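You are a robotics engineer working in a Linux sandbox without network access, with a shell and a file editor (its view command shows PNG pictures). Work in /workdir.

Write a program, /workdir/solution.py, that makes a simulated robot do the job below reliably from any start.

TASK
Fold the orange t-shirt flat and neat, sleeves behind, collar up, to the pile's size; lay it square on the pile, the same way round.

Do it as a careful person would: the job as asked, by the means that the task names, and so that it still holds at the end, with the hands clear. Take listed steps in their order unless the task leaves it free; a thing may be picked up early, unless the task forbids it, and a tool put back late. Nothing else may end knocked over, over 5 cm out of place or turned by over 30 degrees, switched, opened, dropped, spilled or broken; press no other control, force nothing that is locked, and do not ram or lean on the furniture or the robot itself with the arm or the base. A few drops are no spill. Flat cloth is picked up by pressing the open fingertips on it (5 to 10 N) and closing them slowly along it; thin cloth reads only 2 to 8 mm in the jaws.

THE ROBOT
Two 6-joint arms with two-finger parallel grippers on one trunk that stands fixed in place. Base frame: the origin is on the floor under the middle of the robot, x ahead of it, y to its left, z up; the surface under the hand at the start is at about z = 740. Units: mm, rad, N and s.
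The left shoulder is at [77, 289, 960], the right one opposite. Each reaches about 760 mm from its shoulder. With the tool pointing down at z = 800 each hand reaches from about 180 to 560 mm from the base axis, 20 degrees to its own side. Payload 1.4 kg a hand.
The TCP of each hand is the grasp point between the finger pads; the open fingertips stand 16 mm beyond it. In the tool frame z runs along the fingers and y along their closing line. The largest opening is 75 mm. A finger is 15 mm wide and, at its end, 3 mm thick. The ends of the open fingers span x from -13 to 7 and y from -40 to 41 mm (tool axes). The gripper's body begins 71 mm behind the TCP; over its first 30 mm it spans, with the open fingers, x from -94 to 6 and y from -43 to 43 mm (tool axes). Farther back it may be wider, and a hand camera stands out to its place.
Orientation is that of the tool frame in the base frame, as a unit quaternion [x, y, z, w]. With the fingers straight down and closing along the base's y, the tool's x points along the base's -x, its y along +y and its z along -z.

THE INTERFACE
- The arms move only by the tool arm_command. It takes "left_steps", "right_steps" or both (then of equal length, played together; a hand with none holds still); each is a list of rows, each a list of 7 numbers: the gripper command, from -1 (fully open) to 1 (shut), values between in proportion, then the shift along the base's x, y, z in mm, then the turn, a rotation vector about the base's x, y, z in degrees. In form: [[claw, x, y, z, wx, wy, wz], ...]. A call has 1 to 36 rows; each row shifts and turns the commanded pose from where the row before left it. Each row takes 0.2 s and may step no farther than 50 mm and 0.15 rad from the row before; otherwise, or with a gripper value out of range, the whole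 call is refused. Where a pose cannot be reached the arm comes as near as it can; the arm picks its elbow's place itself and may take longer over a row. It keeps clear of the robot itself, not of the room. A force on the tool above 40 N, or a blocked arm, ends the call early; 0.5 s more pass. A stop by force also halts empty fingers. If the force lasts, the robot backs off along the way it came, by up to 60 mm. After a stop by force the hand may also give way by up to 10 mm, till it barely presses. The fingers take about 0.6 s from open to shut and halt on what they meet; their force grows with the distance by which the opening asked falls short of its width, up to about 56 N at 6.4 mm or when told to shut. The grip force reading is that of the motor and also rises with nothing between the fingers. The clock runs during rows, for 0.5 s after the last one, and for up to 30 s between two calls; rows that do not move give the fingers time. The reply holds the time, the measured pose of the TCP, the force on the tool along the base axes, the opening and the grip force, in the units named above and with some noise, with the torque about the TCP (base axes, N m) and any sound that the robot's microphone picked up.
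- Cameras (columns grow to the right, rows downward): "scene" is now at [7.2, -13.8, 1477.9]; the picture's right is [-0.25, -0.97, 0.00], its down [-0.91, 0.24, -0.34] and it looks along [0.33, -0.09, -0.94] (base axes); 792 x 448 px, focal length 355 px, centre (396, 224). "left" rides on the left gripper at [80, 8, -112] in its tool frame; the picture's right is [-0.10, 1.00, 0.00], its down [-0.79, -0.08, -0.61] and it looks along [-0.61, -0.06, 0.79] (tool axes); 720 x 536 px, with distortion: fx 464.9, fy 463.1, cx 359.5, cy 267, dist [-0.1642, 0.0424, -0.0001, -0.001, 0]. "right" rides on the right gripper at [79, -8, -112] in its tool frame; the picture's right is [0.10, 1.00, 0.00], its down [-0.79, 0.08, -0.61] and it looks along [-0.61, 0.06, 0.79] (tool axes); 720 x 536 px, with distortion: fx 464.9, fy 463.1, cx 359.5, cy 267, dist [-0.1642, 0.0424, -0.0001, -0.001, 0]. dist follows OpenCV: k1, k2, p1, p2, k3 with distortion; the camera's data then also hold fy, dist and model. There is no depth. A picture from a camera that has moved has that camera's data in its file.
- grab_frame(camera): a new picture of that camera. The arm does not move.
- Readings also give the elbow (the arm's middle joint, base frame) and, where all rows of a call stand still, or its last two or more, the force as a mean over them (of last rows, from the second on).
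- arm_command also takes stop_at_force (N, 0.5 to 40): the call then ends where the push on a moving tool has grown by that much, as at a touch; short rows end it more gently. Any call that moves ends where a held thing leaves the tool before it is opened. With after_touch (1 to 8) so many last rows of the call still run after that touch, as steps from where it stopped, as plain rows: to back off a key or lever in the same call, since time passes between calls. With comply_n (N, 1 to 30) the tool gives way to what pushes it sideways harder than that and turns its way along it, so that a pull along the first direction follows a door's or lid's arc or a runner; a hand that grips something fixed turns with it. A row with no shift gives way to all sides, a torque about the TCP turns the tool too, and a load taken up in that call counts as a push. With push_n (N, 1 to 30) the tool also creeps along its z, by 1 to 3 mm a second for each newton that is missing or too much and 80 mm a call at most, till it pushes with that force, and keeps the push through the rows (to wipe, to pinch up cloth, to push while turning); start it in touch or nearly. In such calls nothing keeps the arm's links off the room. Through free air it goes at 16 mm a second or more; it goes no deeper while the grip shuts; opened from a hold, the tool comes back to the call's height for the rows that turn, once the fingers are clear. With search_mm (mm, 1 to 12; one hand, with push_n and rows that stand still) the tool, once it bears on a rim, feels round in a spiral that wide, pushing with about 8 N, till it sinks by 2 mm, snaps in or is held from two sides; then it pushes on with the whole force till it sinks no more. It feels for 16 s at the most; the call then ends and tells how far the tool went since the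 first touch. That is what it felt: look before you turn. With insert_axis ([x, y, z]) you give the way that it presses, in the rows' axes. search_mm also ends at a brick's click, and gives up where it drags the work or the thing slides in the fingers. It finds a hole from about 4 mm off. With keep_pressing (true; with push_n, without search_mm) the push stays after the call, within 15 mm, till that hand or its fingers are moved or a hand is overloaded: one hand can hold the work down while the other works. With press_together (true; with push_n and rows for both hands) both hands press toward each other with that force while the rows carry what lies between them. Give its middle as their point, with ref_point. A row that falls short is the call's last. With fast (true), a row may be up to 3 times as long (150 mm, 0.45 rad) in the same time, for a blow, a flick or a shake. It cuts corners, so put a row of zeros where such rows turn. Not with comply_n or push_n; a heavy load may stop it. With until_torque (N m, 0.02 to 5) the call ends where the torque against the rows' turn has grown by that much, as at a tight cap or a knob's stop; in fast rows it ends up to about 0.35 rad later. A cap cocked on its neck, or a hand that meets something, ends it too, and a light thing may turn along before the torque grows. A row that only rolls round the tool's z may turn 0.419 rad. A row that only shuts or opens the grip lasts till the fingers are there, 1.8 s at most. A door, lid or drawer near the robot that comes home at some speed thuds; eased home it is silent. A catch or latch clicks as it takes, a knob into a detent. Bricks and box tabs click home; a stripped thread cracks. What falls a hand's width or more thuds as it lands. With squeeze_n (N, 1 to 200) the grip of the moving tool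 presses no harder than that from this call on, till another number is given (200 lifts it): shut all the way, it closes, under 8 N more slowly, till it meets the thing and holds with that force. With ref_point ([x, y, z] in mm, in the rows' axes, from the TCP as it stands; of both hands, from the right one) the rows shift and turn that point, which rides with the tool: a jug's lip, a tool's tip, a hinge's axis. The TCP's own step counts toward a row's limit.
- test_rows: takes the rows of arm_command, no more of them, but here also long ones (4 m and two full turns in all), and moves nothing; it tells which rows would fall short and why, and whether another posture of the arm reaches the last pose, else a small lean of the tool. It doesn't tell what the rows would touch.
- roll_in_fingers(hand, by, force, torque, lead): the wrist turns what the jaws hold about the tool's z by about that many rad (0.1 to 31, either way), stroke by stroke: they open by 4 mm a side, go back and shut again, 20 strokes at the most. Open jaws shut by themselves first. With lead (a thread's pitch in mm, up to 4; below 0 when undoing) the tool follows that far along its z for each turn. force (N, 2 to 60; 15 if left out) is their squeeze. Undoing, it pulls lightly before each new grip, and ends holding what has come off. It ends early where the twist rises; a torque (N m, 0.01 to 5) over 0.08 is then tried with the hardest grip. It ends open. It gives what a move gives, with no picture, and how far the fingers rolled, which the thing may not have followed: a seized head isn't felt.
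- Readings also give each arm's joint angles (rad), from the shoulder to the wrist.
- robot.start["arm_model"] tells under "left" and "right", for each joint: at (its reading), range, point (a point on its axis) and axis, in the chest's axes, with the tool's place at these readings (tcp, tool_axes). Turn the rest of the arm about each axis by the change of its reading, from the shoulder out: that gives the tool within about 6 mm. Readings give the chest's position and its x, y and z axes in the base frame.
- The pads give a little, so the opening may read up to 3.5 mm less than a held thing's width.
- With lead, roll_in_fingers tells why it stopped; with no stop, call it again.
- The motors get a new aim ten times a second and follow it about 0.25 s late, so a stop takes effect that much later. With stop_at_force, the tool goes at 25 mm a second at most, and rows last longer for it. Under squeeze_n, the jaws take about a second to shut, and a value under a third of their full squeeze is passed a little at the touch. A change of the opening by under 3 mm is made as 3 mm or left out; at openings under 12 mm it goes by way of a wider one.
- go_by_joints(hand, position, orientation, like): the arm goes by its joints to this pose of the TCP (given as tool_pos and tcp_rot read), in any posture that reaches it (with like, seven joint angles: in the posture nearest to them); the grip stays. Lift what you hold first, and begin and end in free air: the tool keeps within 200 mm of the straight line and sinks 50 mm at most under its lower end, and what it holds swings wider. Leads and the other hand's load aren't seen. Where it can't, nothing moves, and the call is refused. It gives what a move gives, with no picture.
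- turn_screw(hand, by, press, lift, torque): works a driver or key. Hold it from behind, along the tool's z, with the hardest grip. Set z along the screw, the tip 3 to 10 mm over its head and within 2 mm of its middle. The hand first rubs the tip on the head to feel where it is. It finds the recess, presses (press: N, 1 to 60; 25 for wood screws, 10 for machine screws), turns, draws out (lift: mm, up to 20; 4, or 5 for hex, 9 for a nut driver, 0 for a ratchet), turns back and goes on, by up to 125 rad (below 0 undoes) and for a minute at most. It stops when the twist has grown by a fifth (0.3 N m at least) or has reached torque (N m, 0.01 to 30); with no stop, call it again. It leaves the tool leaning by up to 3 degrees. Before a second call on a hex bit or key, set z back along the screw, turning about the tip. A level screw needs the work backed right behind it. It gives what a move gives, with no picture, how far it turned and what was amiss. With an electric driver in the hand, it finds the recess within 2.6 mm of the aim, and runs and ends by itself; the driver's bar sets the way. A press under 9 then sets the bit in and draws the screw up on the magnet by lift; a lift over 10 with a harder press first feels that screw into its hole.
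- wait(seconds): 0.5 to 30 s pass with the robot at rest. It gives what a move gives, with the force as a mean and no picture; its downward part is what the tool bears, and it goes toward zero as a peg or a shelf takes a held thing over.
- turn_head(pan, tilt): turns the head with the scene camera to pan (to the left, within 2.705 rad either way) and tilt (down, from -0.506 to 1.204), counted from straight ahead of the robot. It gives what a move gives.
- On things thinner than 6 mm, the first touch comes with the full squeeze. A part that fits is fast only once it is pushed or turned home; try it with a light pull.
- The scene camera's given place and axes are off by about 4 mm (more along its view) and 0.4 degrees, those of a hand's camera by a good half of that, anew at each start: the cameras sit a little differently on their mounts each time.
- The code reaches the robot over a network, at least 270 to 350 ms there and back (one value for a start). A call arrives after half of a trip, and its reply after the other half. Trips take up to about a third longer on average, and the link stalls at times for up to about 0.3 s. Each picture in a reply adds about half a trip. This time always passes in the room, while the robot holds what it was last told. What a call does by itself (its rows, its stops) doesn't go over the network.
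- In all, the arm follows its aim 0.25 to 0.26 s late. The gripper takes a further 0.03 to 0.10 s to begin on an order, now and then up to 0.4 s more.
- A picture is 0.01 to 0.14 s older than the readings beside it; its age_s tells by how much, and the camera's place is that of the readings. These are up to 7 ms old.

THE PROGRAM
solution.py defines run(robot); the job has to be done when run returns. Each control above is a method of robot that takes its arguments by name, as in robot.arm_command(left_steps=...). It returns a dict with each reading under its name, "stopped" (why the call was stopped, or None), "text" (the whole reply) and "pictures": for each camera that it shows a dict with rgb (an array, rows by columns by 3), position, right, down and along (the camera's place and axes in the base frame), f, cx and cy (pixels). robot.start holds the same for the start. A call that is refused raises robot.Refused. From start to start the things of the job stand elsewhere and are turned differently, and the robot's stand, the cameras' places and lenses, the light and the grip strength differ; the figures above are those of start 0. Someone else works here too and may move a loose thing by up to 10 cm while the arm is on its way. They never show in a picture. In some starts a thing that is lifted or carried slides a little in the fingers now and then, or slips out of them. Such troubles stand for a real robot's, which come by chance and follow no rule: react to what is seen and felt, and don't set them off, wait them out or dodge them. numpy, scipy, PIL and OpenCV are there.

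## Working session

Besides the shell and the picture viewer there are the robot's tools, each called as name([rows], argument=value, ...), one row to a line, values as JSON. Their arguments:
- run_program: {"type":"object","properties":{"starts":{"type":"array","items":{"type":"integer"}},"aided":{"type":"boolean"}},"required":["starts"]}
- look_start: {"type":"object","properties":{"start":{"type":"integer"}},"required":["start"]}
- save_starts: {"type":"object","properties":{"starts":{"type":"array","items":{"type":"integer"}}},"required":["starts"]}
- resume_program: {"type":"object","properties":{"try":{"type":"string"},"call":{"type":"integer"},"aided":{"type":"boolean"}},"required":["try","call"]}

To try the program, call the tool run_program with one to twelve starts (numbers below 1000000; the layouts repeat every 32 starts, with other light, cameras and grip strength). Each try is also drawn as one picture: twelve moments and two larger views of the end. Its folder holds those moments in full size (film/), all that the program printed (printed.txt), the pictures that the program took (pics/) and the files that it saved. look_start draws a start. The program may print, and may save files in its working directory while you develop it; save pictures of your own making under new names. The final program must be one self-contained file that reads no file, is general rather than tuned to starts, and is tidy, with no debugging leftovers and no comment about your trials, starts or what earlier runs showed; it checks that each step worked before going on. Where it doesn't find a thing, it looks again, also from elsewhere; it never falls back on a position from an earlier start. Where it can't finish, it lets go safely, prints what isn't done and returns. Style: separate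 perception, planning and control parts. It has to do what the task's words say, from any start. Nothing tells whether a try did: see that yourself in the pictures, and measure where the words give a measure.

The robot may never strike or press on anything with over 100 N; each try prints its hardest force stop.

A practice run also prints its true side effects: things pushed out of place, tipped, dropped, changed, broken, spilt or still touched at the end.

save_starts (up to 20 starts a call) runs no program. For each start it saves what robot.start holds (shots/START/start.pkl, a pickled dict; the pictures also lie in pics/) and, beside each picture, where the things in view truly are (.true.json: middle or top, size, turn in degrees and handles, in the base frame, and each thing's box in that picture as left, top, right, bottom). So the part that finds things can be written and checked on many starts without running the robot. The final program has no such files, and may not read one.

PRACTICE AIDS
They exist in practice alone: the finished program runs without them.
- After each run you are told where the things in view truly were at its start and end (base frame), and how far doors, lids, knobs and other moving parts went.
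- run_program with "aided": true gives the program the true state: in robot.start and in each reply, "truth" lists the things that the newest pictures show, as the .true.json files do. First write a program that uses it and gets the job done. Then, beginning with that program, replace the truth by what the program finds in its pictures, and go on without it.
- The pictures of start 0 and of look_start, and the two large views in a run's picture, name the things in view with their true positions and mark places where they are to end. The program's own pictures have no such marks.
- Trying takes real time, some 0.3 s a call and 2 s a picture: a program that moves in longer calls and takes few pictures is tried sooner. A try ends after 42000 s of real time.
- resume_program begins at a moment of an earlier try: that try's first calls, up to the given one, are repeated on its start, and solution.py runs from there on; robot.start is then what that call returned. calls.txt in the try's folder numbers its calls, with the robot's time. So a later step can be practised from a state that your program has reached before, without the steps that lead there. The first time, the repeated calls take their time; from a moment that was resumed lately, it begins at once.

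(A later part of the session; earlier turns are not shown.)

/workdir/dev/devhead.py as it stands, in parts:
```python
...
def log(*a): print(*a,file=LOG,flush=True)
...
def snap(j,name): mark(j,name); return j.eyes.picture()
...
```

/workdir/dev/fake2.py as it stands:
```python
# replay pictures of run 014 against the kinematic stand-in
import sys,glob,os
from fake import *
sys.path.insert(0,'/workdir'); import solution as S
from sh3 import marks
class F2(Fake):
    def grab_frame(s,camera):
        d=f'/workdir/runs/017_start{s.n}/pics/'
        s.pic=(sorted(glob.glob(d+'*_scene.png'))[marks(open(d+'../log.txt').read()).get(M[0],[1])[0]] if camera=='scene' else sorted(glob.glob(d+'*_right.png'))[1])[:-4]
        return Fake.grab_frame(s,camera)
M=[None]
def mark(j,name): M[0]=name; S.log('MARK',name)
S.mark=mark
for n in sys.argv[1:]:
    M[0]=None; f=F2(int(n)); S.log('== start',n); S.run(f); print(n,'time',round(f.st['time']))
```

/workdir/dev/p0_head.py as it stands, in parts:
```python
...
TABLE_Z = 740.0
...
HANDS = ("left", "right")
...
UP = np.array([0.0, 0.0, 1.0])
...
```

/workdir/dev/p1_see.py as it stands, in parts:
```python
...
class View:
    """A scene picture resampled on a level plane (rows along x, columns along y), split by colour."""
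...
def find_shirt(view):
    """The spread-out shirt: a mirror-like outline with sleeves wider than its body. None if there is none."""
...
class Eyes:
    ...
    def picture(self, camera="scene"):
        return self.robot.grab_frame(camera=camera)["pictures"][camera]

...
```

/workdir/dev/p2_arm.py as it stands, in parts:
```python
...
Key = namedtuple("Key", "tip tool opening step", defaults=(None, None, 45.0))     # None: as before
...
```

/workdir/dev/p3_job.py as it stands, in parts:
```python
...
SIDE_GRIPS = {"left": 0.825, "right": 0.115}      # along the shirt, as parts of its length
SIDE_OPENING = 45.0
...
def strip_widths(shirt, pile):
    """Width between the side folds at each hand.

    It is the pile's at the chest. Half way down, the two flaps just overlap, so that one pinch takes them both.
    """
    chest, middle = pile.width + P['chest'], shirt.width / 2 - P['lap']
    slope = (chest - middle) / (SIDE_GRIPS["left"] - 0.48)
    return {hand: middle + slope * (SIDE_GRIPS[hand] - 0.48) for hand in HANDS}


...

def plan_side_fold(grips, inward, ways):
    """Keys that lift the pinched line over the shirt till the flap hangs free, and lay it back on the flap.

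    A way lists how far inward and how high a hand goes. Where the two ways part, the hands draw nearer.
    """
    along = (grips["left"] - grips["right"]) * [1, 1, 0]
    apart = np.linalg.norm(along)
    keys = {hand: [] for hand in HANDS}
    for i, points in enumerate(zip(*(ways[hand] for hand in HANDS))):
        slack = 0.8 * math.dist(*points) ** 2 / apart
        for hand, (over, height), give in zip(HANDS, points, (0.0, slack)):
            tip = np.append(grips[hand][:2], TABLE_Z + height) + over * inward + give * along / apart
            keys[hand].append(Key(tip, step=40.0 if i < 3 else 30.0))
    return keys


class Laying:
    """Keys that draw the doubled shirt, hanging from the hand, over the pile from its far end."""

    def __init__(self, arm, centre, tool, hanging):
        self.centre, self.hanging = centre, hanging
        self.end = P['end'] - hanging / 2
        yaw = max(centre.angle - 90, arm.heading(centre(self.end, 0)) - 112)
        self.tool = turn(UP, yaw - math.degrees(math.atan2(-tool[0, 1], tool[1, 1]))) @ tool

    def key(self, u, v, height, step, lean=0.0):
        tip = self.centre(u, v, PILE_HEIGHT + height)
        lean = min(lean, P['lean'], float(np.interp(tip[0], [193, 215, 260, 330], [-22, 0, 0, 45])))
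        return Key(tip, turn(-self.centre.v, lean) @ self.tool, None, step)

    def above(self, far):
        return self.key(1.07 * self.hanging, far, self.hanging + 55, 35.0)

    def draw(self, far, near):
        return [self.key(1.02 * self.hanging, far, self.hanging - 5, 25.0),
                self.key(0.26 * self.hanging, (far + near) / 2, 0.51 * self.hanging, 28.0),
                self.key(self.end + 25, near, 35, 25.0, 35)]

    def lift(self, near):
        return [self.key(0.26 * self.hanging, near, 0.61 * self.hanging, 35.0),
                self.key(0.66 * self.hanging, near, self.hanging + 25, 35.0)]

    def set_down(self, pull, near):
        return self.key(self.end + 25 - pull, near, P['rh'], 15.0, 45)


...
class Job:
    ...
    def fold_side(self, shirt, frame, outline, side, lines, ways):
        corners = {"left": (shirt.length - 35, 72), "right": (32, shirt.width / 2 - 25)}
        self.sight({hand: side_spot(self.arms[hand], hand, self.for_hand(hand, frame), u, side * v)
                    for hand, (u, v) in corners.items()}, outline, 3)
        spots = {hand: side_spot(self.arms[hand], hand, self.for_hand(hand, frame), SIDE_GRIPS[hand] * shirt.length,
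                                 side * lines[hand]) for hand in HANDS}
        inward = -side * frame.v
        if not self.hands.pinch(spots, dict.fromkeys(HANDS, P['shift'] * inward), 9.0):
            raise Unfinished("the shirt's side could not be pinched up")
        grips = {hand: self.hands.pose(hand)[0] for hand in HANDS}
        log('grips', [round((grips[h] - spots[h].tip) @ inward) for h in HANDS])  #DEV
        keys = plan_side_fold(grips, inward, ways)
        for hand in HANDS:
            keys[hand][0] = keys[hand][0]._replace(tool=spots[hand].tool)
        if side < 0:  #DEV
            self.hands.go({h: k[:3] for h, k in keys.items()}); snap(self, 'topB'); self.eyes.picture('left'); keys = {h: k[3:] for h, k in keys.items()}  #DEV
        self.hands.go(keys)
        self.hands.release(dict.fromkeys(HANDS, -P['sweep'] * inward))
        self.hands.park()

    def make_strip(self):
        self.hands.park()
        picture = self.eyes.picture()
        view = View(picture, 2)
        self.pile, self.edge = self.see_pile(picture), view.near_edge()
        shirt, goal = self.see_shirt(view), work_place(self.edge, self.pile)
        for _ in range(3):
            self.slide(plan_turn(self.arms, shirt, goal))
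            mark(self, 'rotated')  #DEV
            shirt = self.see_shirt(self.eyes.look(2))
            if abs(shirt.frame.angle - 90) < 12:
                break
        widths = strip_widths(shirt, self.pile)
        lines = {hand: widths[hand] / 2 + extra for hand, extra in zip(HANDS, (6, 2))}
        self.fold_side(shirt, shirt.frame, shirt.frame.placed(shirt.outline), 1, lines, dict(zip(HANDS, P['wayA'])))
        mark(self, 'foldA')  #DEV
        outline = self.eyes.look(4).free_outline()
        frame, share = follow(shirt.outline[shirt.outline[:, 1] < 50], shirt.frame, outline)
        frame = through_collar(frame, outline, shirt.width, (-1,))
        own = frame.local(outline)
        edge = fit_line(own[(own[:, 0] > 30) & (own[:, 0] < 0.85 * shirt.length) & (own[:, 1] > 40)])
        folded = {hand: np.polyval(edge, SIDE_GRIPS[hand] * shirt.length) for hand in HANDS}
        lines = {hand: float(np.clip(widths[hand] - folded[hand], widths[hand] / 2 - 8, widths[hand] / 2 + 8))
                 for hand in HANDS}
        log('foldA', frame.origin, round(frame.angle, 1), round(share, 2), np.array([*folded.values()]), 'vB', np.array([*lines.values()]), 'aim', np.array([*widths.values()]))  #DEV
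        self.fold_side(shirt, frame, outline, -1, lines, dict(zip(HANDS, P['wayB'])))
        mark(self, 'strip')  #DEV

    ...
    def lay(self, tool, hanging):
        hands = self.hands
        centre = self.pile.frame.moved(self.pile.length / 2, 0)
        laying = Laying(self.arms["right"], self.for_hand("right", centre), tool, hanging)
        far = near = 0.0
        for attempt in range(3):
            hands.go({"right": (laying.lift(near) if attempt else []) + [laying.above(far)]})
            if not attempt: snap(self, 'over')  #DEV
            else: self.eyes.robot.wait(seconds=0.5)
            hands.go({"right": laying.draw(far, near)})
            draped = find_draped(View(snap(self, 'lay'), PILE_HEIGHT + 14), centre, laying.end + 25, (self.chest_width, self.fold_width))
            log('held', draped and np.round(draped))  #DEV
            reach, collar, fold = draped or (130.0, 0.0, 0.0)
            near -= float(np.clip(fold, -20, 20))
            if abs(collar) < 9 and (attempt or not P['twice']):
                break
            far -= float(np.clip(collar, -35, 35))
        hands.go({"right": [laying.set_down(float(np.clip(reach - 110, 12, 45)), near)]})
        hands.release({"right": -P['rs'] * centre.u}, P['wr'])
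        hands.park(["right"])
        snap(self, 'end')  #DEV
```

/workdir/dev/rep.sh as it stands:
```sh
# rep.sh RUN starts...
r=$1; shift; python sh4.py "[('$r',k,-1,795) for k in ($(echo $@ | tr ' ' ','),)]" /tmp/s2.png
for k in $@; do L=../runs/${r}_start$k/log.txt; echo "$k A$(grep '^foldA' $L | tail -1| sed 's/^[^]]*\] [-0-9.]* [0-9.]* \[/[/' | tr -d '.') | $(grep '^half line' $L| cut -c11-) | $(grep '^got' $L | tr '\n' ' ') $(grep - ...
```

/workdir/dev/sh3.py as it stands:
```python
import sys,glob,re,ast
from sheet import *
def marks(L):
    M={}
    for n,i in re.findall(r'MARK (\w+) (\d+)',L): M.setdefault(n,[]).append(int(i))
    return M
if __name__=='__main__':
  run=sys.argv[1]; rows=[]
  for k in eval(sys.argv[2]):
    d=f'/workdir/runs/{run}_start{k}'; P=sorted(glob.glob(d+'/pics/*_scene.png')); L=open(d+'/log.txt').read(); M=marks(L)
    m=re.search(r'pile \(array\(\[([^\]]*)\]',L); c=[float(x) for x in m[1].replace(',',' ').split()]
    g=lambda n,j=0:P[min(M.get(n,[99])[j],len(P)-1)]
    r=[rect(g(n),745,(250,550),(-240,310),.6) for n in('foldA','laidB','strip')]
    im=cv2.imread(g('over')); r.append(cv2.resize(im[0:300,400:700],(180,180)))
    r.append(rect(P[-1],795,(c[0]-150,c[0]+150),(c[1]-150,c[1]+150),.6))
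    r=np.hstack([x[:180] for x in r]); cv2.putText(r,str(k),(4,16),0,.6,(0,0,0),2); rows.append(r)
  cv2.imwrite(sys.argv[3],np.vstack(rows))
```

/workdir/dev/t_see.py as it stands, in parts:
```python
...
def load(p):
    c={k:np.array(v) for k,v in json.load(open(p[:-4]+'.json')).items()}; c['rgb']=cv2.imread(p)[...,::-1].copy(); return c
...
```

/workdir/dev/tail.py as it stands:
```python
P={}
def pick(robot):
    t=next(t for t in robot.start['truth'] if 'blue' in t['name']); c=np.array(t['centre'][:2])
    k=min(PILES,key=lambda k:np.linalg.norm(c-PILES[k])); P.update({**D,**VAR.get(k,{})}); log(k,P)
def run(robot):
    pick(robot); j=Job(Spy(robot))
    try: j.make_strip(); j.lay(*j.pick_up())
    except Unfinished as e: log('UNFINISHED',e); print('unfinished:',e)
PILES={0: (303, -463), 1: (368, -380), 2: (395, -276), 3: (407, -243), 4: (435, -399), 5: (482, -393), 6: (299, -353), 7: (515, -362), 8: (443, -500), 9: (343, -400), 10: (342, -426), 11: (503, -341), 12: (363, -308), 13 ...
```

View /tmp/s2.png

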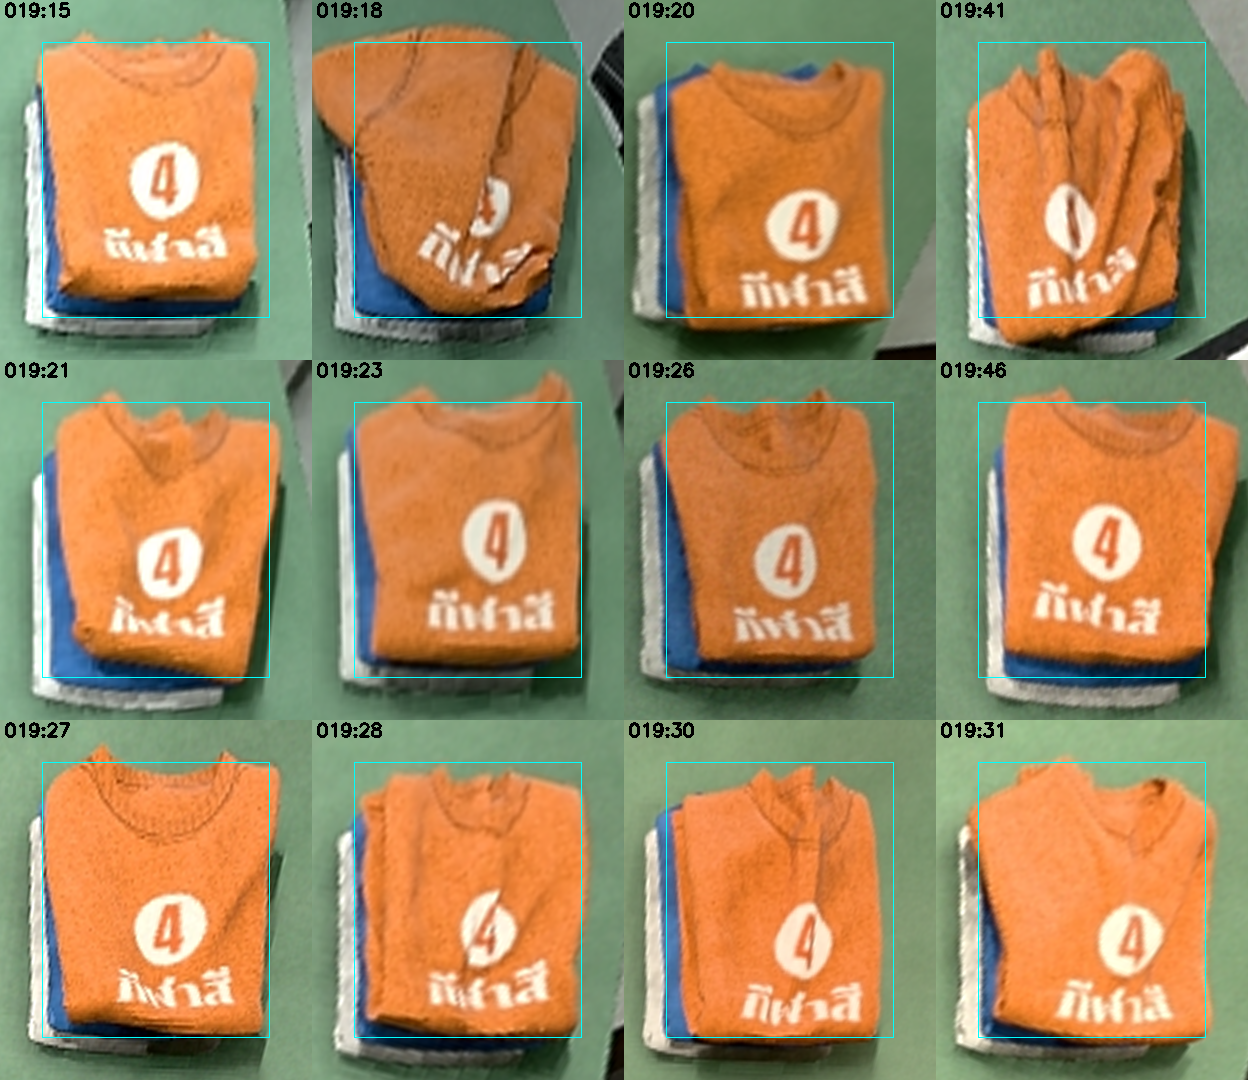

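View /tmp/a.png

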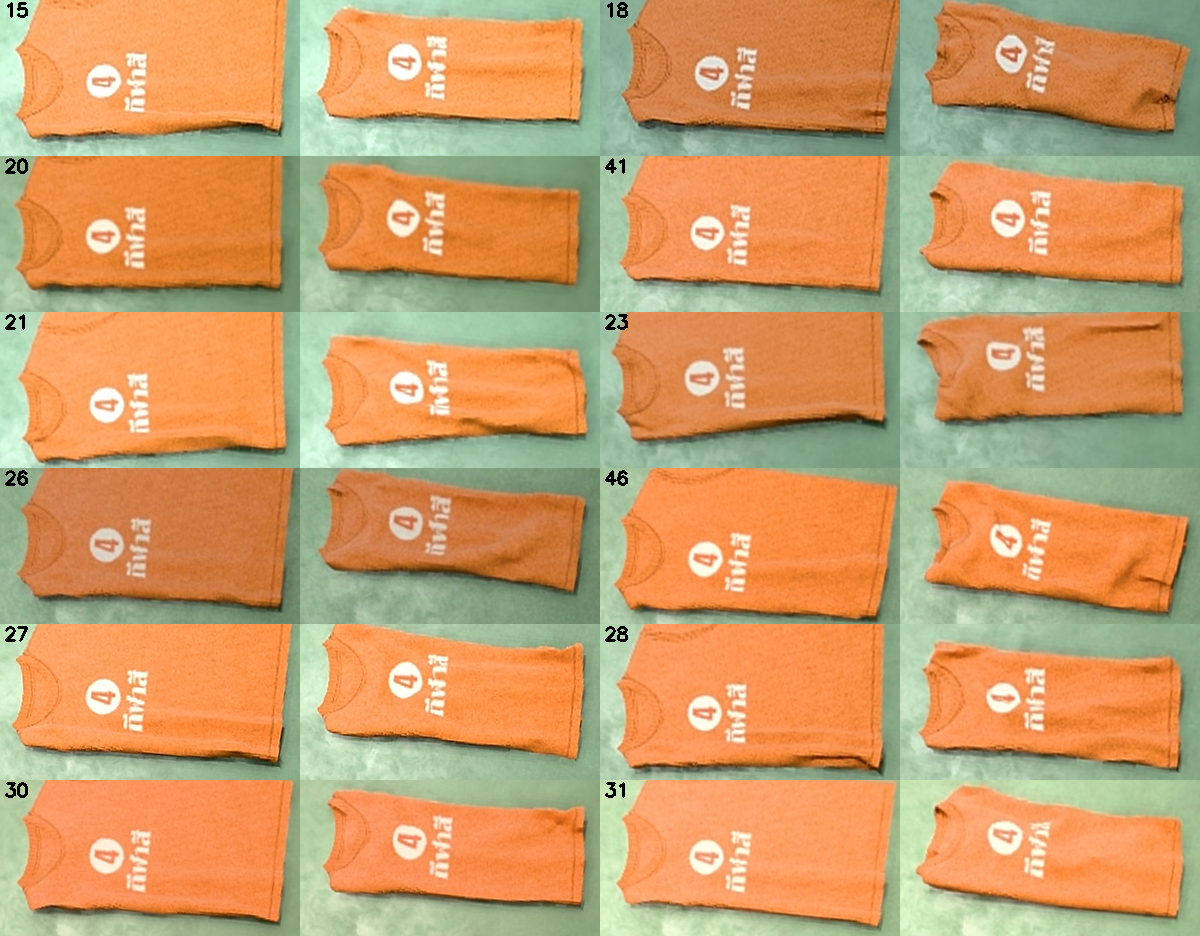

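```bash
cd /workdir/dev; cat > sh5.py <<'E'
import sys,glob,cv2,numpy as np
from sh3 import marks
from sheet import rect
run=sys.argv[1]; ims=[]
for k in eval(sys.argv[2]):
    d=f'/workdir/runs/{run}_start{k}'; M=marks(open(d+'/log.txt').read())
    a=cv2.resize(cv2.imread(sorted(glob.glob(d+'/pics/*_left.png'))[-1]),(360,268))
    b=cv2.imread(sorted(glob.glob(d+'/pics/*_scene.png'))[M['topB'][-1]])[130:310,170:410]; b=cv2.resize(b,(357,268))
    im=np.hstack([a,b]); cv2.putText(im,str(k),(4,16),0,.6,(0,0,0),2); ims.append(im)
cv2.imwrite('/tmp/a.png',np.vstack([np.hstack(ims[i:i+2]) for i in range(0,len(ims),2)]))
E
python sh5.py 019 "[15,41,27,31,18,26,46,23]"
```

```text
(no output)
```

View /tmp/a.png

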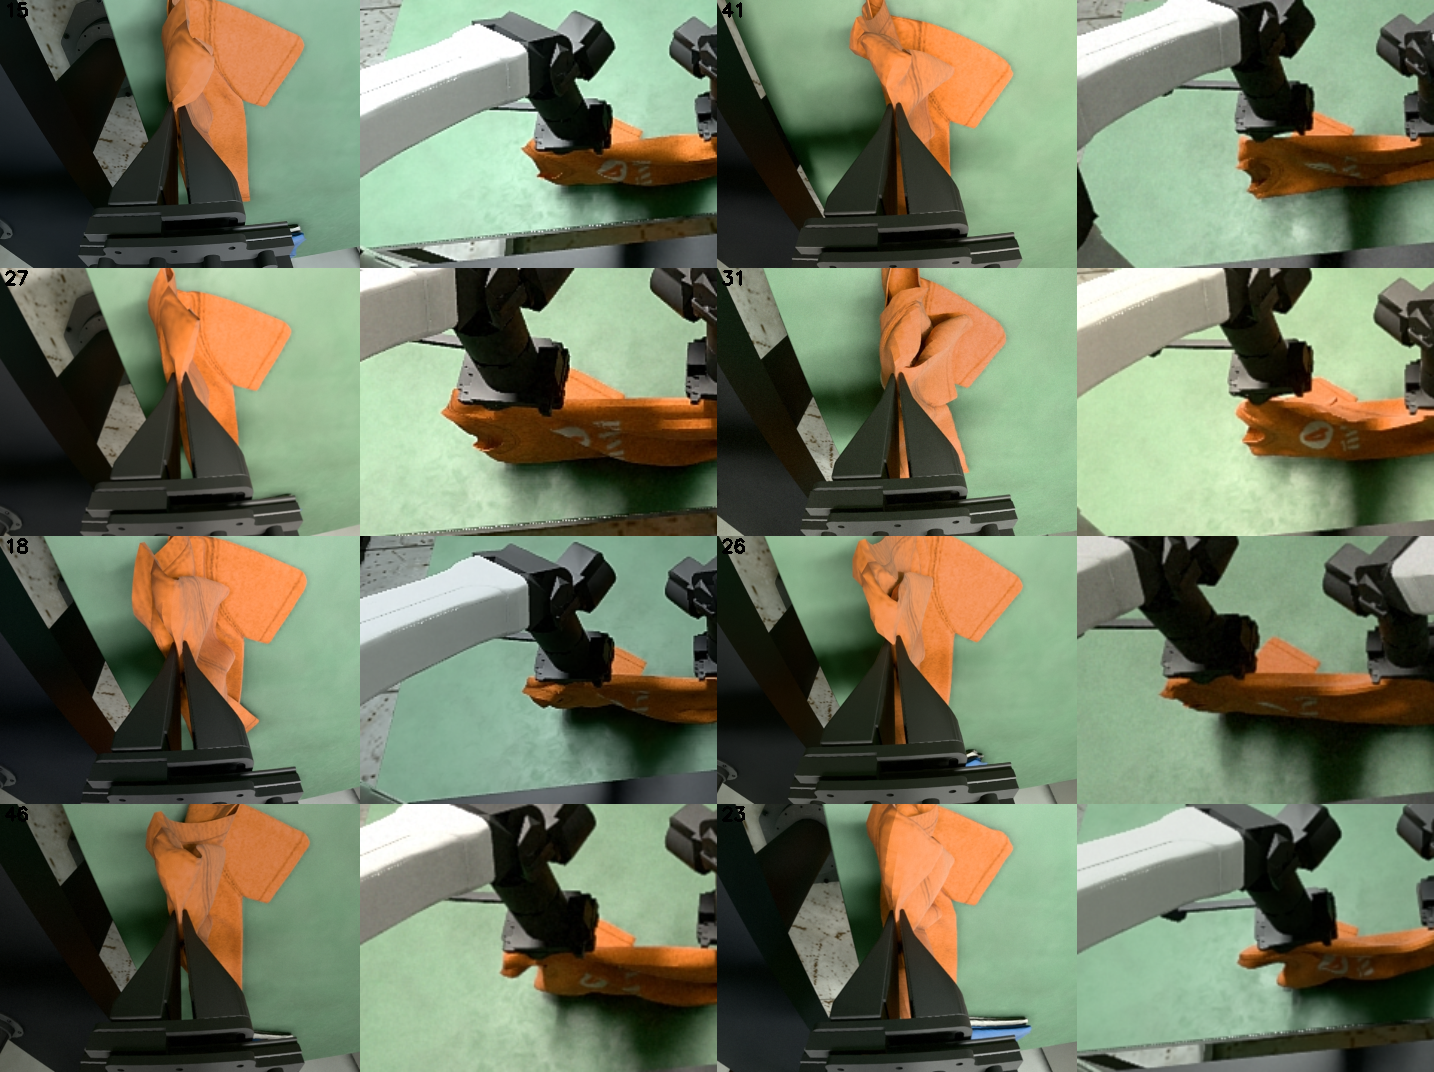

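```bash
cd /workdir/dev; for f in e4 e5 e6 e7 e8 e9 e10 e11 e12; do echo "== $f"; grep -nE "^(D|VAR|V|P)\b.*=|uL|uR" $f.py | cut -c1-420 | head -4; done; python - <<'E'
import sys
exec(open('t_see.py').read().split("if __name__")[0])
log=print
import glob
P=sorted(glob.glob('/workdir/runs/019_start15/pics/*_scene.png')); v=View(load(P[2]),2); s=find_shirt(v); o=s.outline
print(s.length,s.width)
for vv in (30,45,55,65,75,85,100,120,140,160,180,200,220,240): 
    m=abs(-o[:,1]-vv)<2; print(vv,o[m,0].max().round(), o[m&(o[:,0]>200),0].min().round(),end=' | ')
E
```

```text
== e4
1:D=dict(mode='pinch',w0=45,lift=15,L=(330,110),R=(70,-40),w=45,H=185,inw=120,out=40,lean=0,un=60,uf=370)
2:VAR={29:dict(mode='press',w0=50,lift=-10),
== e5
== e6
4:D=dict(w0=0,f0=6,L=(320,150),R=(55,-105),spread=2,roll=1.,w=45,f=8,v0=92,top=(213,146),arch=False,drag=(25,8),zend=10,lean=0,un=60,uf=365,sp=30,
6:VAR={29:dict(),
== e7
98:D=dict(top=(205,150),vA=106,vB=90,drag=(28,10),phi=30,open=True,lyaw=25,half='G1',splay=28,wh=36.,inside=28,wrel=34.,carry='hang',
100:VAR={29:dict(carry='side',scoop=25),
113:P={}
== e8
72:D=dict(top=(205,150),vA=102,vB=86,tap=3,drag=(28,10),spread=6,phi=15,mode='side',splay=33,gv=50,wh=40.,fh=8,tens=-1,wrel=40.,lc=226,hh=6,
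77:VAR={29:dict(),
90:P={}
== e9
21:D=dict(top=(205,150),vA=(102,91),vB=(90,76),drag=(28,10),spread=6,lc=226,wc=60.,wr=50.,fc=9,fwd=15,rise=35.,path=PC,last=L0)
23:VAR={29:dict(),
36:P={}
== e10
30:D=dict(topA=(205,150),topB=(205,150),vA=(101,87),vB=(90,75),W=(174,153),drag=(40,15),shift=20,spread=6,lc=224,wc=72.,wr=50.,fc=10,fwd=15,rise=35.,path=PC,end=3,h1=35,dv=0)
32:VAR={29:dict(),
45:P={}
== e11
34:D=dict(topA=(205,150),topB=(195,145),vA=(97,86),W=(180,172),drag=(32,15),shift=20,spread=6,lc=218,wr=40.,fc=10,fwd=10,rise=35.,foot=285,dv=1,lifts=[12],lean=45,back=50)
35:VAR={29:dict(),
48:P={}
== e12
48:D=dict(topA=(205,150),topB=(195,145),vA=(94,81),W=(177,156),drag=(32,15),shift=20,spread=6,lc=224,wc=72.,wr=50.,fc=10,fs=7,fwd=15,rise=35.,path=PC,end=19,sq=200,far=224)
50:VAR={29:dict(),
63:P={}
446.1855214617759 334.47898719481003
30 434.0 434.0 | 45 439.0 439.0 | 55 443.0 443.0 | 65 440.0 438.0 | 75 433.0 432.0 | 85 429.0 427.0 | 100 422.0 422.0 | 120 415.0 413.0 | 140 406.0 406.0 | 160 397.0 395.0 | 180 386.0 256.0 | 200 375.0 246.0 | 220 364.0 261.0 | 240 349.0 294.0 | 
```

```bash
cd /workdir/dev; python - <<'E'
s=open('p3_job.py').read()
a=s.index('def plan_side_fold('); b=s.index('class Laying')
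s=s[:a]+'''def plan_side_fold(grips, inward, ways):
    """Keys that lift the pinched line over the shirt till the flap hangs free, and lay it back on the flap.

    A way lists how far inward and how high a hand goes. The hands keep the line between them taut.
    """
    apart = math.dist(grips["left"][:2], grips["right"][:2]) + P['spread']
    along = np.cross(inward, UP)
    along *= np.sign(along @ (grips["left"] - grips["right"]))
    keys = {hand: [] for hand in HANDS}
    for i, points in enumerate(zip(*(ways[hand] for hand in HANDS))):
        left, right = (np.append(grips[hand][:2], TABLE_Z + height) + over * inward
                       for hand, (over, height) in zip(HANDS, points))
        gap = (left - right) @ along
        more = math.sqrt(apart ** 2 - math.dist(left, right) ** 2 + gap ** 2) - gap
        for hand, tip in zip(HANDS, (left + more / 2 * along, right - more / 2 * along)):
            keys[hand].append(Key(tip, step=40.0 if i < 3 else 30.0))
    return keys


def first_way(hand):
    return P['wayA'][HANDS.index(hand)]


def second_way(width):
    """The second side may not go farther than the cloth between the two folds allows."""
    span = width - SIDE_OPENING / 2
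    return ((2, 22), (P['mid'] * span, 0.78 * span), (span + P['over'], span + P['up']), (span - 2, span + 2), (12, 20), (-6, 10))


'''+s[b:]
s=s.replace('''slope = (chest - middle) / (SIDE_GRIPS["left"] - 0.48)''','''slope = (chest - middle) / (0.85 - 0.48)''')
s=s.replace("dict(zip(HANDS, P['wayB'])))","{hand: second_way(lines[hand] + folded[hand]) for hand in HANDS})")
s=s.replace("if abs(collar) < 9 and (attempt or not P['twice']):","if abs(collar) < 9 and abs(fold) < 15:")
s=s.replace("        if side < 0:  #DEV\n","        if True:  #DEV\n").replace("snap(self, 'topB'); self.eyes.picture('left');","snap(self, 'topB' if side < 0 else 'topA'); self.eyes.picture('left');")
s=s.replace("    def make_strip(self):\n","    def make_strip(self):\n        SIDE_GRIPS.update(zip(HANDS, P['grips']))  #DEV\n")
s=s.replace("(own[:, 0] < 0.85 * shirt.length) & (own[:, 1] > 40)","(own[:, 0] < 0.9 * shirt.length) & (own[:, 1] > 35)")
open('p3_job.py','w').write(s)
E
cat > e15.py <<'E'
WA=(((4,22),(92,120),(205,155),(102,81),(14,20),(-22,10)),((4,22),(85,108),(190,140),(95,73),(14,20),(-22,10)))
D=dict(chest=-3,lap=17,end=2,lean=0,shift=20,wayA=WA,sweep=18,long=9,wr=36.,rs=30,rh=20,grips=(.905,.05),spread=6,mid=.65,over=12,up=18)
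S=dict(spread=15); G=dict(grips=(.88,.08))
VAR={9:{},18:{},28:{},5:{},31:S,30:S,16:S,26:S,21:dict(G,spread=10),23:dict(G,spread=10),13:dict(spread=10,over=25,up=12),0:dict(spread=10,over=25,up=12)}
E
cat p0_head.py p1_see.py p2_arm.py p3_job.py devhead.py e15.py tail.py > ../solution.py; python fake2.py 29 6 3 19 13; grep -E '^(foldA|half|!!!|UNF)' log.txt
```

```text
29 time 87
6 time 103
3 time 108
19 time 108
13 time 91
foldA [ 403. -193.  740.] 88.0 1.0 [92. 82.] vB [79. 57.] aim [171. 130.]
half line W 147 chest 159 mid 1 print 3
foldA [ 361. -181.  740.] 87.1 1.0 [89. 81.] vB [83. 52.] aim [172. 120.]
half line W 159 chest 175 mid 1 print 2
foldA [407. -81. 740.] 93.1 1.0 [88. 84.] vB [82. 56.] aim [170. 127.]
half line W 167 chest 183 mid 1 print 1
foldA [ 363. -202.  740.] 84.2 1.0 [90. 77.] vB [84. 54.] aim [174. 124.]
half line W 147 chest 163 mid 1 print 5
foldA [ 383. -192.  740.] 86.9 1.0 [94. 68.] vB [76. 61.] aim [169. 128.]
half line W 158 chest 167 mid 1 print -4
```

run_program(starts=[41,18,28,37,31,30,48,26,21,23,13,32], aided=true)

```text
start 41: the program ran to its end; ended at 106 s after 50 calls; force stops 0; side effects: none; picture: runs/020_start41/film.png
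truly, at the start (base frame, mm): orange t-shirt middle [452.0, 33.0, 742.0], its own corners (two of the hem, then the upper outer ends) [[216.0, 192.0, 742.0], [226.0, -141.0, 742.0], [575.0, -216.0, 743.0], [559.0, 289.0, 743.0]], the middle of its top edge [655.0, 39.0, 742.0], 100% lying open; folded blue t-shirt middle [343.0, -400.0, 771.0], turned -120.0 degrees; folded white t-shirt middle [342.0, -392.0, 750.0], turned -122.0 degrees
truly, at the end (base frame, mm): orange t-shirt middle [336.0, -389.0, 797.0], its own corners (two of the hem, then the upper outer ends) [[410.0, -436.0, 795.0], [405.0, -426.0, 792.0], [419.0, -381.0, 804.0], [356.0, -452.0, 800.0]], the middle of its top edge [432.0, -439.0, 783.0], 26% lying open; folded blue t-shirt middle [343.0, -400.0, 771.0], turned -120.0 degrees; folded white t-shirt middle [342.0, -392.0, 750.0], turned -122.0 degrees
truly, parts that move: washing machine start button slides from 0 (shut) to 2 (open) mm: -0 at the start, -0 to -0 on the way, -0 at the end

start 18: the program ran to its end; ended at 129 s after 57 calls; force stops 0; side effects: none; picture: runs/020_start18/film.png
truly, at the start (base frame, mm): orange t-shirt middle [434.0, -56.0, 742.0], its own corners (two of the hem, then the upper outer ends) [[206.0, 114.0, 742.0], [200.0, -219.0, 742.0], [544.0, -311.0, 743.0], [553.0, 194.0, 743.0]], the middle of its top edge [637.0, -60.0, 742.0], 100% lying open; folded blue t-shirt middle [405.0, -476.0, 771.0], turned -113.0 degrees; folded white t-shirt middle [403.0, -467.0, 750.0], turned -115.0 degrees
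truly, at the end (base frame, mm): orange t-shirt middle [394.0, -469.0, 796.0], its own corners (two of the hem, then the upper outer ends) [[478.0, -518.0, 793.0], [469.0, -517.0, 790.0], [468.0, -421.0, 789.0], [442.0, -536.0, 792.0]], the middle of its top edge [487.0, -526.0, 784.0], 25% lying open; folded blue t-shirt middle [405.0, -476.0, 771.0], turned -113.0 degrees; folded white t-shirt middle [403.0, -467.0, 750.0], turned -115.0 degrees

start 28: the program ran to its end; ended at 94 s after 45 calls; force stops 0; side effects: none; picture: runs/020_start28/film.png
truly, at the start (base frame, mm): orange t-shirt middle [495.0, 124.0, 742.0], its own corners (two of the hem, then the upper outer ends) [[254.0, 277.0, 742.0], [274.0, -56.0, 742.0], [625.0, -121.0, 743.0], [595.0, 383.0, 743.0]], the middle of its top edge [698.0, 136.0, 742.0], 100% lying open; folded blue t-shirt middle [447.0, -328.0, 771.0], turned -81.0 degrees; folded white t-shirt middle [447.0, -319.0, 750.0], turned -84.0 degrees
truly, at the end (base frame, mm): orange t-shirt middle [431.0, -330.0, 797.0], its own corners (two of the hem, then the upper outer ends) [[535.0, -299.0, 793.0], [517.0, -314.0, 793.0], [470.0, -266.0, 796.0], [476.0, -326.0, 790.0]], the middle of its top edge [542.0, -322.0, 790.0], 24% lying open; folded blue t-shirt middle [447.0, -328.0, 771.0], turned -81.0 degrees; folded white t-shirt middle [447.0, -319.0, 750.0], turned -84.0 degrees

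start 37: the program ran to its end; ended at 108 s after 50 calls; force stops 0; side effects: none; picture: runs/020_start37/film.png
truly, at the start (base frame, mm): orange t-shirt middle [489.0, 18.0, 742.0], its own corners (two of the hem, then the upper outer ends) [[230.0, 138.0, 742.0], [293.0, -189.0, 742.0], [649.0, -208.0, 743.0], [554.0, 287.0, 743.0]], the middle of its top edge [688.0, 56.0, 742.0], 100% lying open; folded blue t-shirt middle [482.0, -393.0, 771.0], turned -107.0 degrees; folded white t-shirt middle [480.0, -389.0, 750.0], turned -110.0 degrees
truly, at the end (base frame, mm): orange t-shirt middle [461.0, -383.0, 799.0], its own corners (two of the hem, then the upper outer ends) [[546.0, -398.0, 793.0], [558.0, -447.0, 794.0], [532.0, -349.0, 798.0], [496.0, -441.0, 790.0]], the middle of its top edge [553.0, -401.0, 807.0], 22% lying open; folded blue t-shirt middle [482.0, -393.0, 771.0], turned -107.0 degrees; folded white t-shirt middle [480.0, -389.0, 750.0], turned -110.0 degrees

start 31: the program ran to its end; ended at 98 s after 46 calls; force stops 0; side effects: none; picture: runs/020_start31/film.png
truly, at the start (base frame, mm): orange t-shirt middle [480.0, 5.0, 742.0], its own corners (two of the hem, then the upper outer ends) [[262.0, 189.0, 742.0], [236.0, -143.0, 742.0], [575.0, -255.0, 743.0], [614.0, 248.0, 743.0]], the middle of its top edge [682.0, -10.0, 742.0], 100% lying open; folded blue t-shirt middle [403.0, -401.0, 771.0], turned -75.0 degrees; folded white t-shirt middle [401.0, -392.0, 750.0], turned -78.0 degrees
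truly, at the end (base frame, mm): orange t-shirt middle [398.0, -405.0, 797.0], its own corners (two of the hem, then the upper outer ends) [[489.0, -378.0, 792.0], [474.0, -400.0, 791.0], [451.0, -341.0, 795.0], [442.0, -420.0, 792.0]], the middle of its top edge [506.0, -372.0, 803.0], 25% lying open; folded blue t-shirt middle [403.0, -401.0, 771.0], turned -75.0 degrees; folded white t-shirt middle [401.0, -392.0, 750.0], turned -78.0 degrees

start 30: the program ran to its end; ended at 116 s after 54 calls; force stops 0; side effects: none; picture: runs/020_start30/film.png
truly, at the start (base frame, mm): orange t-shirt middle [493.0, 33.0, 742.0], its own corners (two of the hem, then the upper outer ends) [[273.0, 214.0, 742.0], [252.0, -118.0, 742.0], [592.0, -226.0, 743.0], [624.0, 278.0, 743.0]], the middle of its top edge [696.0, 21.0, 742.0], 100% lying open; folded blue t-shirt middle [341.0, -361.0, 771.0], turned -94.0 degrees; folded white t-shirt middle [339.0, -362.0, 750.0], turned -97.0 degrees
truly, at the end (base frame, mm): orange t-shirt middle [341.0, -350.0, 797.0], its own corners (two of the hem, then the upper outer ends) [[463.0, -352.0, 783.0], [436.0, -360.0, 803.0], [391.0, -296.0, 799.0], [444.0, -325.0, 797.0]], the middle of its top edge [433.0, -344.0, 809.0], 23% lying open; folded blue t-shirt middle [341.0, -361.0, 771.0], turned -94.0 degrees; folded white t-shirt middle [339.0, -362.0, 750.0], turned -97.0 degrees

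start 48: the program ran to its end; ended at 117 s after 57 calls; force stops 0; side effects: none; picture: runs/020_start48/film.png
truly, at the start (base frame, mm): orange t-shirt middle [462.0, 126.0, 742.0], its own corners (two of the hem, then the upper outer ends) [[201.0, 240.0, 742.0], [271.0, -85.0, 742.0], [627.0, -96.0, 743.0], [521.0, 397.0, 743.0]], the middle of its top edge [660.0, 169.0, 742.0], 100% lying open; folded blue t-shirt middle [321.0, -301.0, 771.0], turned -78.0 degrees; folded white t-shirt middle [320.0, -292.0, 750.0], turned -80.0 degrees
truly, at the end (base frame, mm): orange t-shirt middle [311.0, -295.0, 797.0], its own corners (two of the hem, then the upper outer ends) [[397.0, -271.0, 793.0], [410.0, -296.0, 789.0], [357.0, -239.0, 798.0], [375.0, -331.0, 803.0]], the middle of its top edge [410.0, -274.0, 784.0], 25% lying open; folded blue t-shirt middle [321.0, -302.0, 771.0], turned -78.0 degrees; folded white t-shirt middle [320.0, -292.0, 750.0], turned -80.0 degrees
truly, parts that move: washing machine start button slides from 0 (shut) to 2 (open) mm: -0 at the start, -0 to -0 on the way, -0 at the end

start 26: the program ran to its end; ended at 93 s after 46 calls; force stops 0; side effects: none; picture: runs/020_start26/film.png
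truly, at the start (base frame, mm): orange t-shirt middle [463.0, 97.0, 742.0], its own corners (two of the hem, then the upper outer ends) [[217.0, 241.0, 742.0], [249.0, -90.0, 742.0], [602.0, -143.0, 743.0], [553.0, 360.0, 743.0]], the middle of its top edge [665.0, 117.0, 742.0], 100% lying open; folded blue t-shirt middle [390.0, -316.0, 771.0], turned -76.0 degrees; folded white t-shirt middle [389.0, -307.0, 750.0], turned -78.0 degrees
truly, at the end (base frame, mm): orange t-shirt middle [380.0, -319.0, 797.0], its own corners (two of the hem, then the upper outer ends) [[476.0, -294.0, 791.0], [460.0, -283.0, 790.0], [414.0, -258.0, 794.0], [432.0, -314.0, 795.0]], the middle of its top edge [490.0, -301.0, 794.0], 24% lying open; folded blue t-shirt middle [390.0, -316.0, 771.0], turned -76.0 degrees; folded white t-shirt middle [389.0, -307.0, 750.0], turned -78.0 degrees

start 21: the program ran to its end; ended at 115 s after 53 calls; force stops 0; side effects: none; picture: runs/020_start21/film.png
truly, at the start (base frame, mm): orange t-shirt middle [463.0, 86.0, 742.0], its own corners (two of the hem, then the upper outer ends) [[307.0, 324.0, 742.0], [187.0, 14.0, 742.0], [479.0, -191.0, 743.0], [661.0, 280.0, 743.0]], the middle of its top edge [652.0, 12.0, 742.0], 100% lying open; folded blue t-shirt middle [414.0, -378.0, 771.0], turned -103.0 degrees; folded white t-shirt middle [412.0, -376.0, 750.0], turned -106.0 degrees
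truly, at the end (base frame, mm): orange t-shirt middle [411.0, -373.0, 796.0], its own corners (two of the hem, then the upper outer ends) [[503.0, -412.0, 797.0], [501.0, -411.0, 791.0], [473.0, -333.0, 798.0], [467.0, -392.0, 796.0]], the middle of its top edge [513.0, -407.0, 799.0], 25% lying open; folded blue t-shirt middle [414.0, -378.0, 771.0], turned -103.0 degrees; folded white t-shirt middle [412.0, -376.0, 750.0], turned -106.0 degrees
truly, parts that move: washing machine start button slides from 0 (shut) to 2 (open) mm: -0 at the start, -0 to -0 on the way, -0 at the end

start 23: the program ran to its end; ended at 108 s after 49 calls; force stops 0; side effects: none; picture: runs/020_start23/film.png
truly, at the start (base frame, mm): orange t-shirt middle [565.0, 100.0, 742.0], its own corners (two of the hem, then the upper outer ends) [[336.0, 270.0, 742.0], [331.0, -63.0, 742.0], [676.0, -154.0, 743.0], [683.0, 351.0, 743.0]], the middle of its top edge [768.0, 97.0, 742.0], 100% lying open; folded blue t-shirt middle [519.0, -370.0, 771.0], turned -103.0 degrees; folded white t-shirt middle [517.0, -369.0, 750.0], turned -105.0 degrees
truly, at the end (base frame, mm): orange t-shirt middle [497.0, -367.0, 798.0], its own corners (two of the hem, then the upper outer ends) [[579.0, -383.0, 786.0], [594.0, -394.0, 798.0], [557.0, -369.0, 813.0], [587.0, -310.0, 785.0]], the middle of its top edge [601.0, -424.0, 806.0], 28% lying open; folded blue t-shirt middle [519.0, -370.0, 771.0], turned -103.0 degrees; folded white t-shirt middle [517.0, -369.0, 750.0], turned -105.0 degrees

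start 13: the program ran to its end; ended at 102 s after 51 calls; force stops 0; side effects: none; picture: runs/020_start13/film.png
truly, at the start (base frame, mm): orange t-shirt middle [438.0, -16.0, 742.0], its own corners (two of the hem, then the upper outer ends) [[211.0, 156.0, 742.0], [203.0, -177.0, 742.0], [547.0, -271.0, 743.0], [559.0, 233.0, 743.0]], the middle of its top edge [641.0, -21.0, 742.0], 100% lying open; folded blue t-shirt middle [293.0, -383.0, 771.0], turned -85.0 degrees; folded white t-shirt middle [294.0, -377.0, 750.0], turned -88.0 degrees
truly, at the end (base frame, mm): orange t-shirt middle [288.0, -378.0, 796.0], its own corners (two of the hem, then the upper outer ends) [[375.0, -380.0, 794.0], [381.0, -381.0, 788.0], [325.0, -322.0, 799.0], [366.0, -407.0, 796.0]], the middle of its top edge [401.0, -387.0, 785.0], 25% lying open; folded blue t-shirt middle [293.0, -383.0, 771.0], turned -85.0 degrees; folded white t-shirt middle [294.0, -377.0, 750.0], turned -88.0 degrees
truly, parts that move: washing machine start button slides from 0 (shut) to 2 (open) mm: -0 at the start, -0 to -0 on the way, -0 at the end

start 32: the program ran to its end; ended at 103 s after 50 calls; force stops 0; side effects: none; picture: runs/020_start32/film.png
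truly, at the start (base frame, mm): orange t-shirt middle [464.0, -24.0, 742.0], its own corners (two of the hem, then the upper outer ends) [[212.0, 110.0, 742.0], [257.0, -220.0, 742.0], [612.0, -259.0, 743.0], [544.0, 241.0, 743.0]], the middle of its top edge [665.0, 3.0, 742.0], 100% lying open; folded blue t-shirt middle [303.0, -463.0, 771.0], turned -90.0 degrees; folded white t-shirt middle [302.0, -461.0, 750.0], turned -92.0 degrees
truly, at the end (base frame, mm): orange t-shirt middle [292.0, -459.0, 800.0], its own corners (two of the hem, then the upper outer ends) [[369.0, -451.0, 787.0], [379.0, -491.0, 783.0], [379.0, -422.0, 792.0], [362.0, -495.0, 791.0]], the middle of its top edge [404.0, -464.0, 783.0], 24% lying open; folded blue t-shirt middle [303.0, -463.0, 771.0], turned -90.0 degrees; folded white t-shirt middle [302.0, -461.0, 750.0], turned -92.0 degrees
```

```bash
cd /workdir/dev; S="41 18 28 37 31 30 48 26 21 23 13 32"; bash rep.sh 020 $S | sed 's/half//; s/held//g'; python an8.py 020 "[$(echo $S | tr ' ' ',')]"; for k in $S; do echo -n "$k: $(grep '^grips' ../runs/020_start$k/log.txt | cut -c7- | tr '\n' ' ') | "; done
```

```text
41 A[81 64] vB [89 59] aim [169 122] | W 156 chest 182 mid 0 print -2 | got [ 3. -1.] 8.1   822 | [112.   9.  -6.]; [110.   7.  -1.];
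18 A[90 63] vB [83 65] aim [173 127] | W 153 chest 167 mid 0 print -6 | got [ 9. -1.] 7.9        1 EMPTY ['right']  817 | [116.  30.  12.]; [112.  14.  -1.]; [108.   8.  -4.];
28 A[86 76] vB [82 56] aim [169 128] | W 158 chest 172 mid 0 print -12 | got [ 4. -2.] 7.2   818 | [118.   4. -11.];
37 A[93 61] vB [78 71] aim [171 132] | W 160 chest 169 mid 1 print -9 | got [10. -1.] 6.8   829 | [146.  20.  -7.]; [164.   6.  -4.];
31 A[79 68] vB [91 60] aim [170 128] | W 160 chest 183 mid -0 print -7 | got [ 5. -1.] 6.8   823 | [126.  -5.  -8.];
30 A[93 73] vB [76 56] aim [167 129] | W 161 chest 166 mid 0 print -22 | got [12. -5.] 6.6   826 | [132.  12. -15.]; [126.  19.  -1.]; [124.   8.  -1.];
48 A[89 56] vB [78 73] aim [167 129] | W 164 chest 172 mid 0 print -5 | got [15. -8.] 8.2   823 | [138.  25.   2.]; [134.  12.  -6.]; [132.  10.  -4.];
26 A[83 67] vB [86 61] aim [169 128] | W 150 chest 167 mid 0 print -9 | got [12. -6.] 8.8   819 | [118.   0.  -9.];
21 A[88 53] vB [83 71] aim [171 126] | W 152 chest 172 mid 0 print -7 | got [1. 0.] 7.3   822 | [130.  -3. -18.]; [130.  10.   0.]; [130.   5.  -4.];
23 A[89 54] vB [84 74] aim [173 133] | W 169 chest 192 mid 1 print -19 | got [-2. -2.] 7.8   840 | [148. -12.  -6.]; [156.  -8.  -4.];
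13 A[90 63] vB [78 67] aim [169 130] | W 155 chest 170 mid 0 print -11 | got [ 7. -3.] 8.8   821 | [125.   7.  -4.];
32 A[84 38] vB [84 71] aim [169 126] | W 151 chest 168 mid 1 print -7 | got [ 6. -0.] 8.4   829 | [145.  20.   8.]; [148.   4.  -2.];
41 | A[64 73 81] hem[ -17 -168] slv[ -69 -254] n-2 | A[54 57 69] B[ 96  96 111] hem[-29 -15] slv[-81  11] n-17
18 | A[64 77 89] hem[  -0 -154] slv[ -44 -244] n8 | A[66 57 55] B[ 86  96 112] hem[-1  1] slv[-84  29] n-24
28 | A[80 79 88] hem[  13 -167] slv[ -59 -252] n-1 | A[72 65 59] B[ 82  95 111] hem[13 10] slv[-88  19] n-34
37 | A[64 80 92] hem[  -6 -160] slv[ -51 -249] n4 | A[65 61 59] B[101 100 109] hem[ -4 -46] slv[-84  20] n-33
31 | A[76 72 84] hem[   8 -167] slv[ -73 -254] n-2 | A[63 57 64] B[ 92 104 119] hem[ 4 -1] slv[-92  17] n-22
30 | A[75 84 94] hem[  11 -170] slv[ -48 -256] n-3 | A[72 69 66] B[ 89  93 100] hem[  9 -12] slv[-71   2] n-31
48 | A[59 73 88] hem[  -3 -166] slv[ -55 -251] n1 | A[63 56 54] B[106 109 117] hem[ -5 -31] slv[-90  10] n-37
26 | A[66 76 82] hem[  -3 -163] slv[ -65 -252] n-0 | A[53 50 52] B[ 91 100 116] hem[-19   5] slv[-94  22] n-34
21 | A[56 72 87] hem[ -24 -166] slv[ -62 -255] n-1 | A[48 52 61] B[ 96 101 113] hem[-26 -13] slv[-90  15] n-25
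23 | A[54 72 87] hem[ -12 -139] slv[ -38 -226] n21 | A[37 66 87] B[105 106 107] hem[-34  -5] slv[83 33] n-2
13 | A[66 79 91] hem[ -13 -167] slv[ -55 -255] n-1 | A[50 55 64] B[105 101 105] hem[-30 -24] slv[-74  17] n-31
32 | A[42 61 82] hem[ -57 -162] slv[ -65 -250] n-0 | A[25 49 60] B[103 101 108] hem[-74 -24] slv[-91  11] n-19
41: [16, 18] [-9, -4]  | 18: [12, 17] [-1, 0]  | 28: [12, 17] [-5, -1]  | 37: [12, 16] [-1, 1]  | 31: [15, 18] [-10, -3]  | 30: [16, 16] [4, 0]  | 48: [12, 15] [-5, -1]  | 26: [14, 17] [-2, 2]  | 21: [14, 14] [-8, 4]  | 23: [11, 16] [2, 3]  | 13: [15, 17] [4, -1]  | 32: [14, 15] [-9, 3]  | 
```

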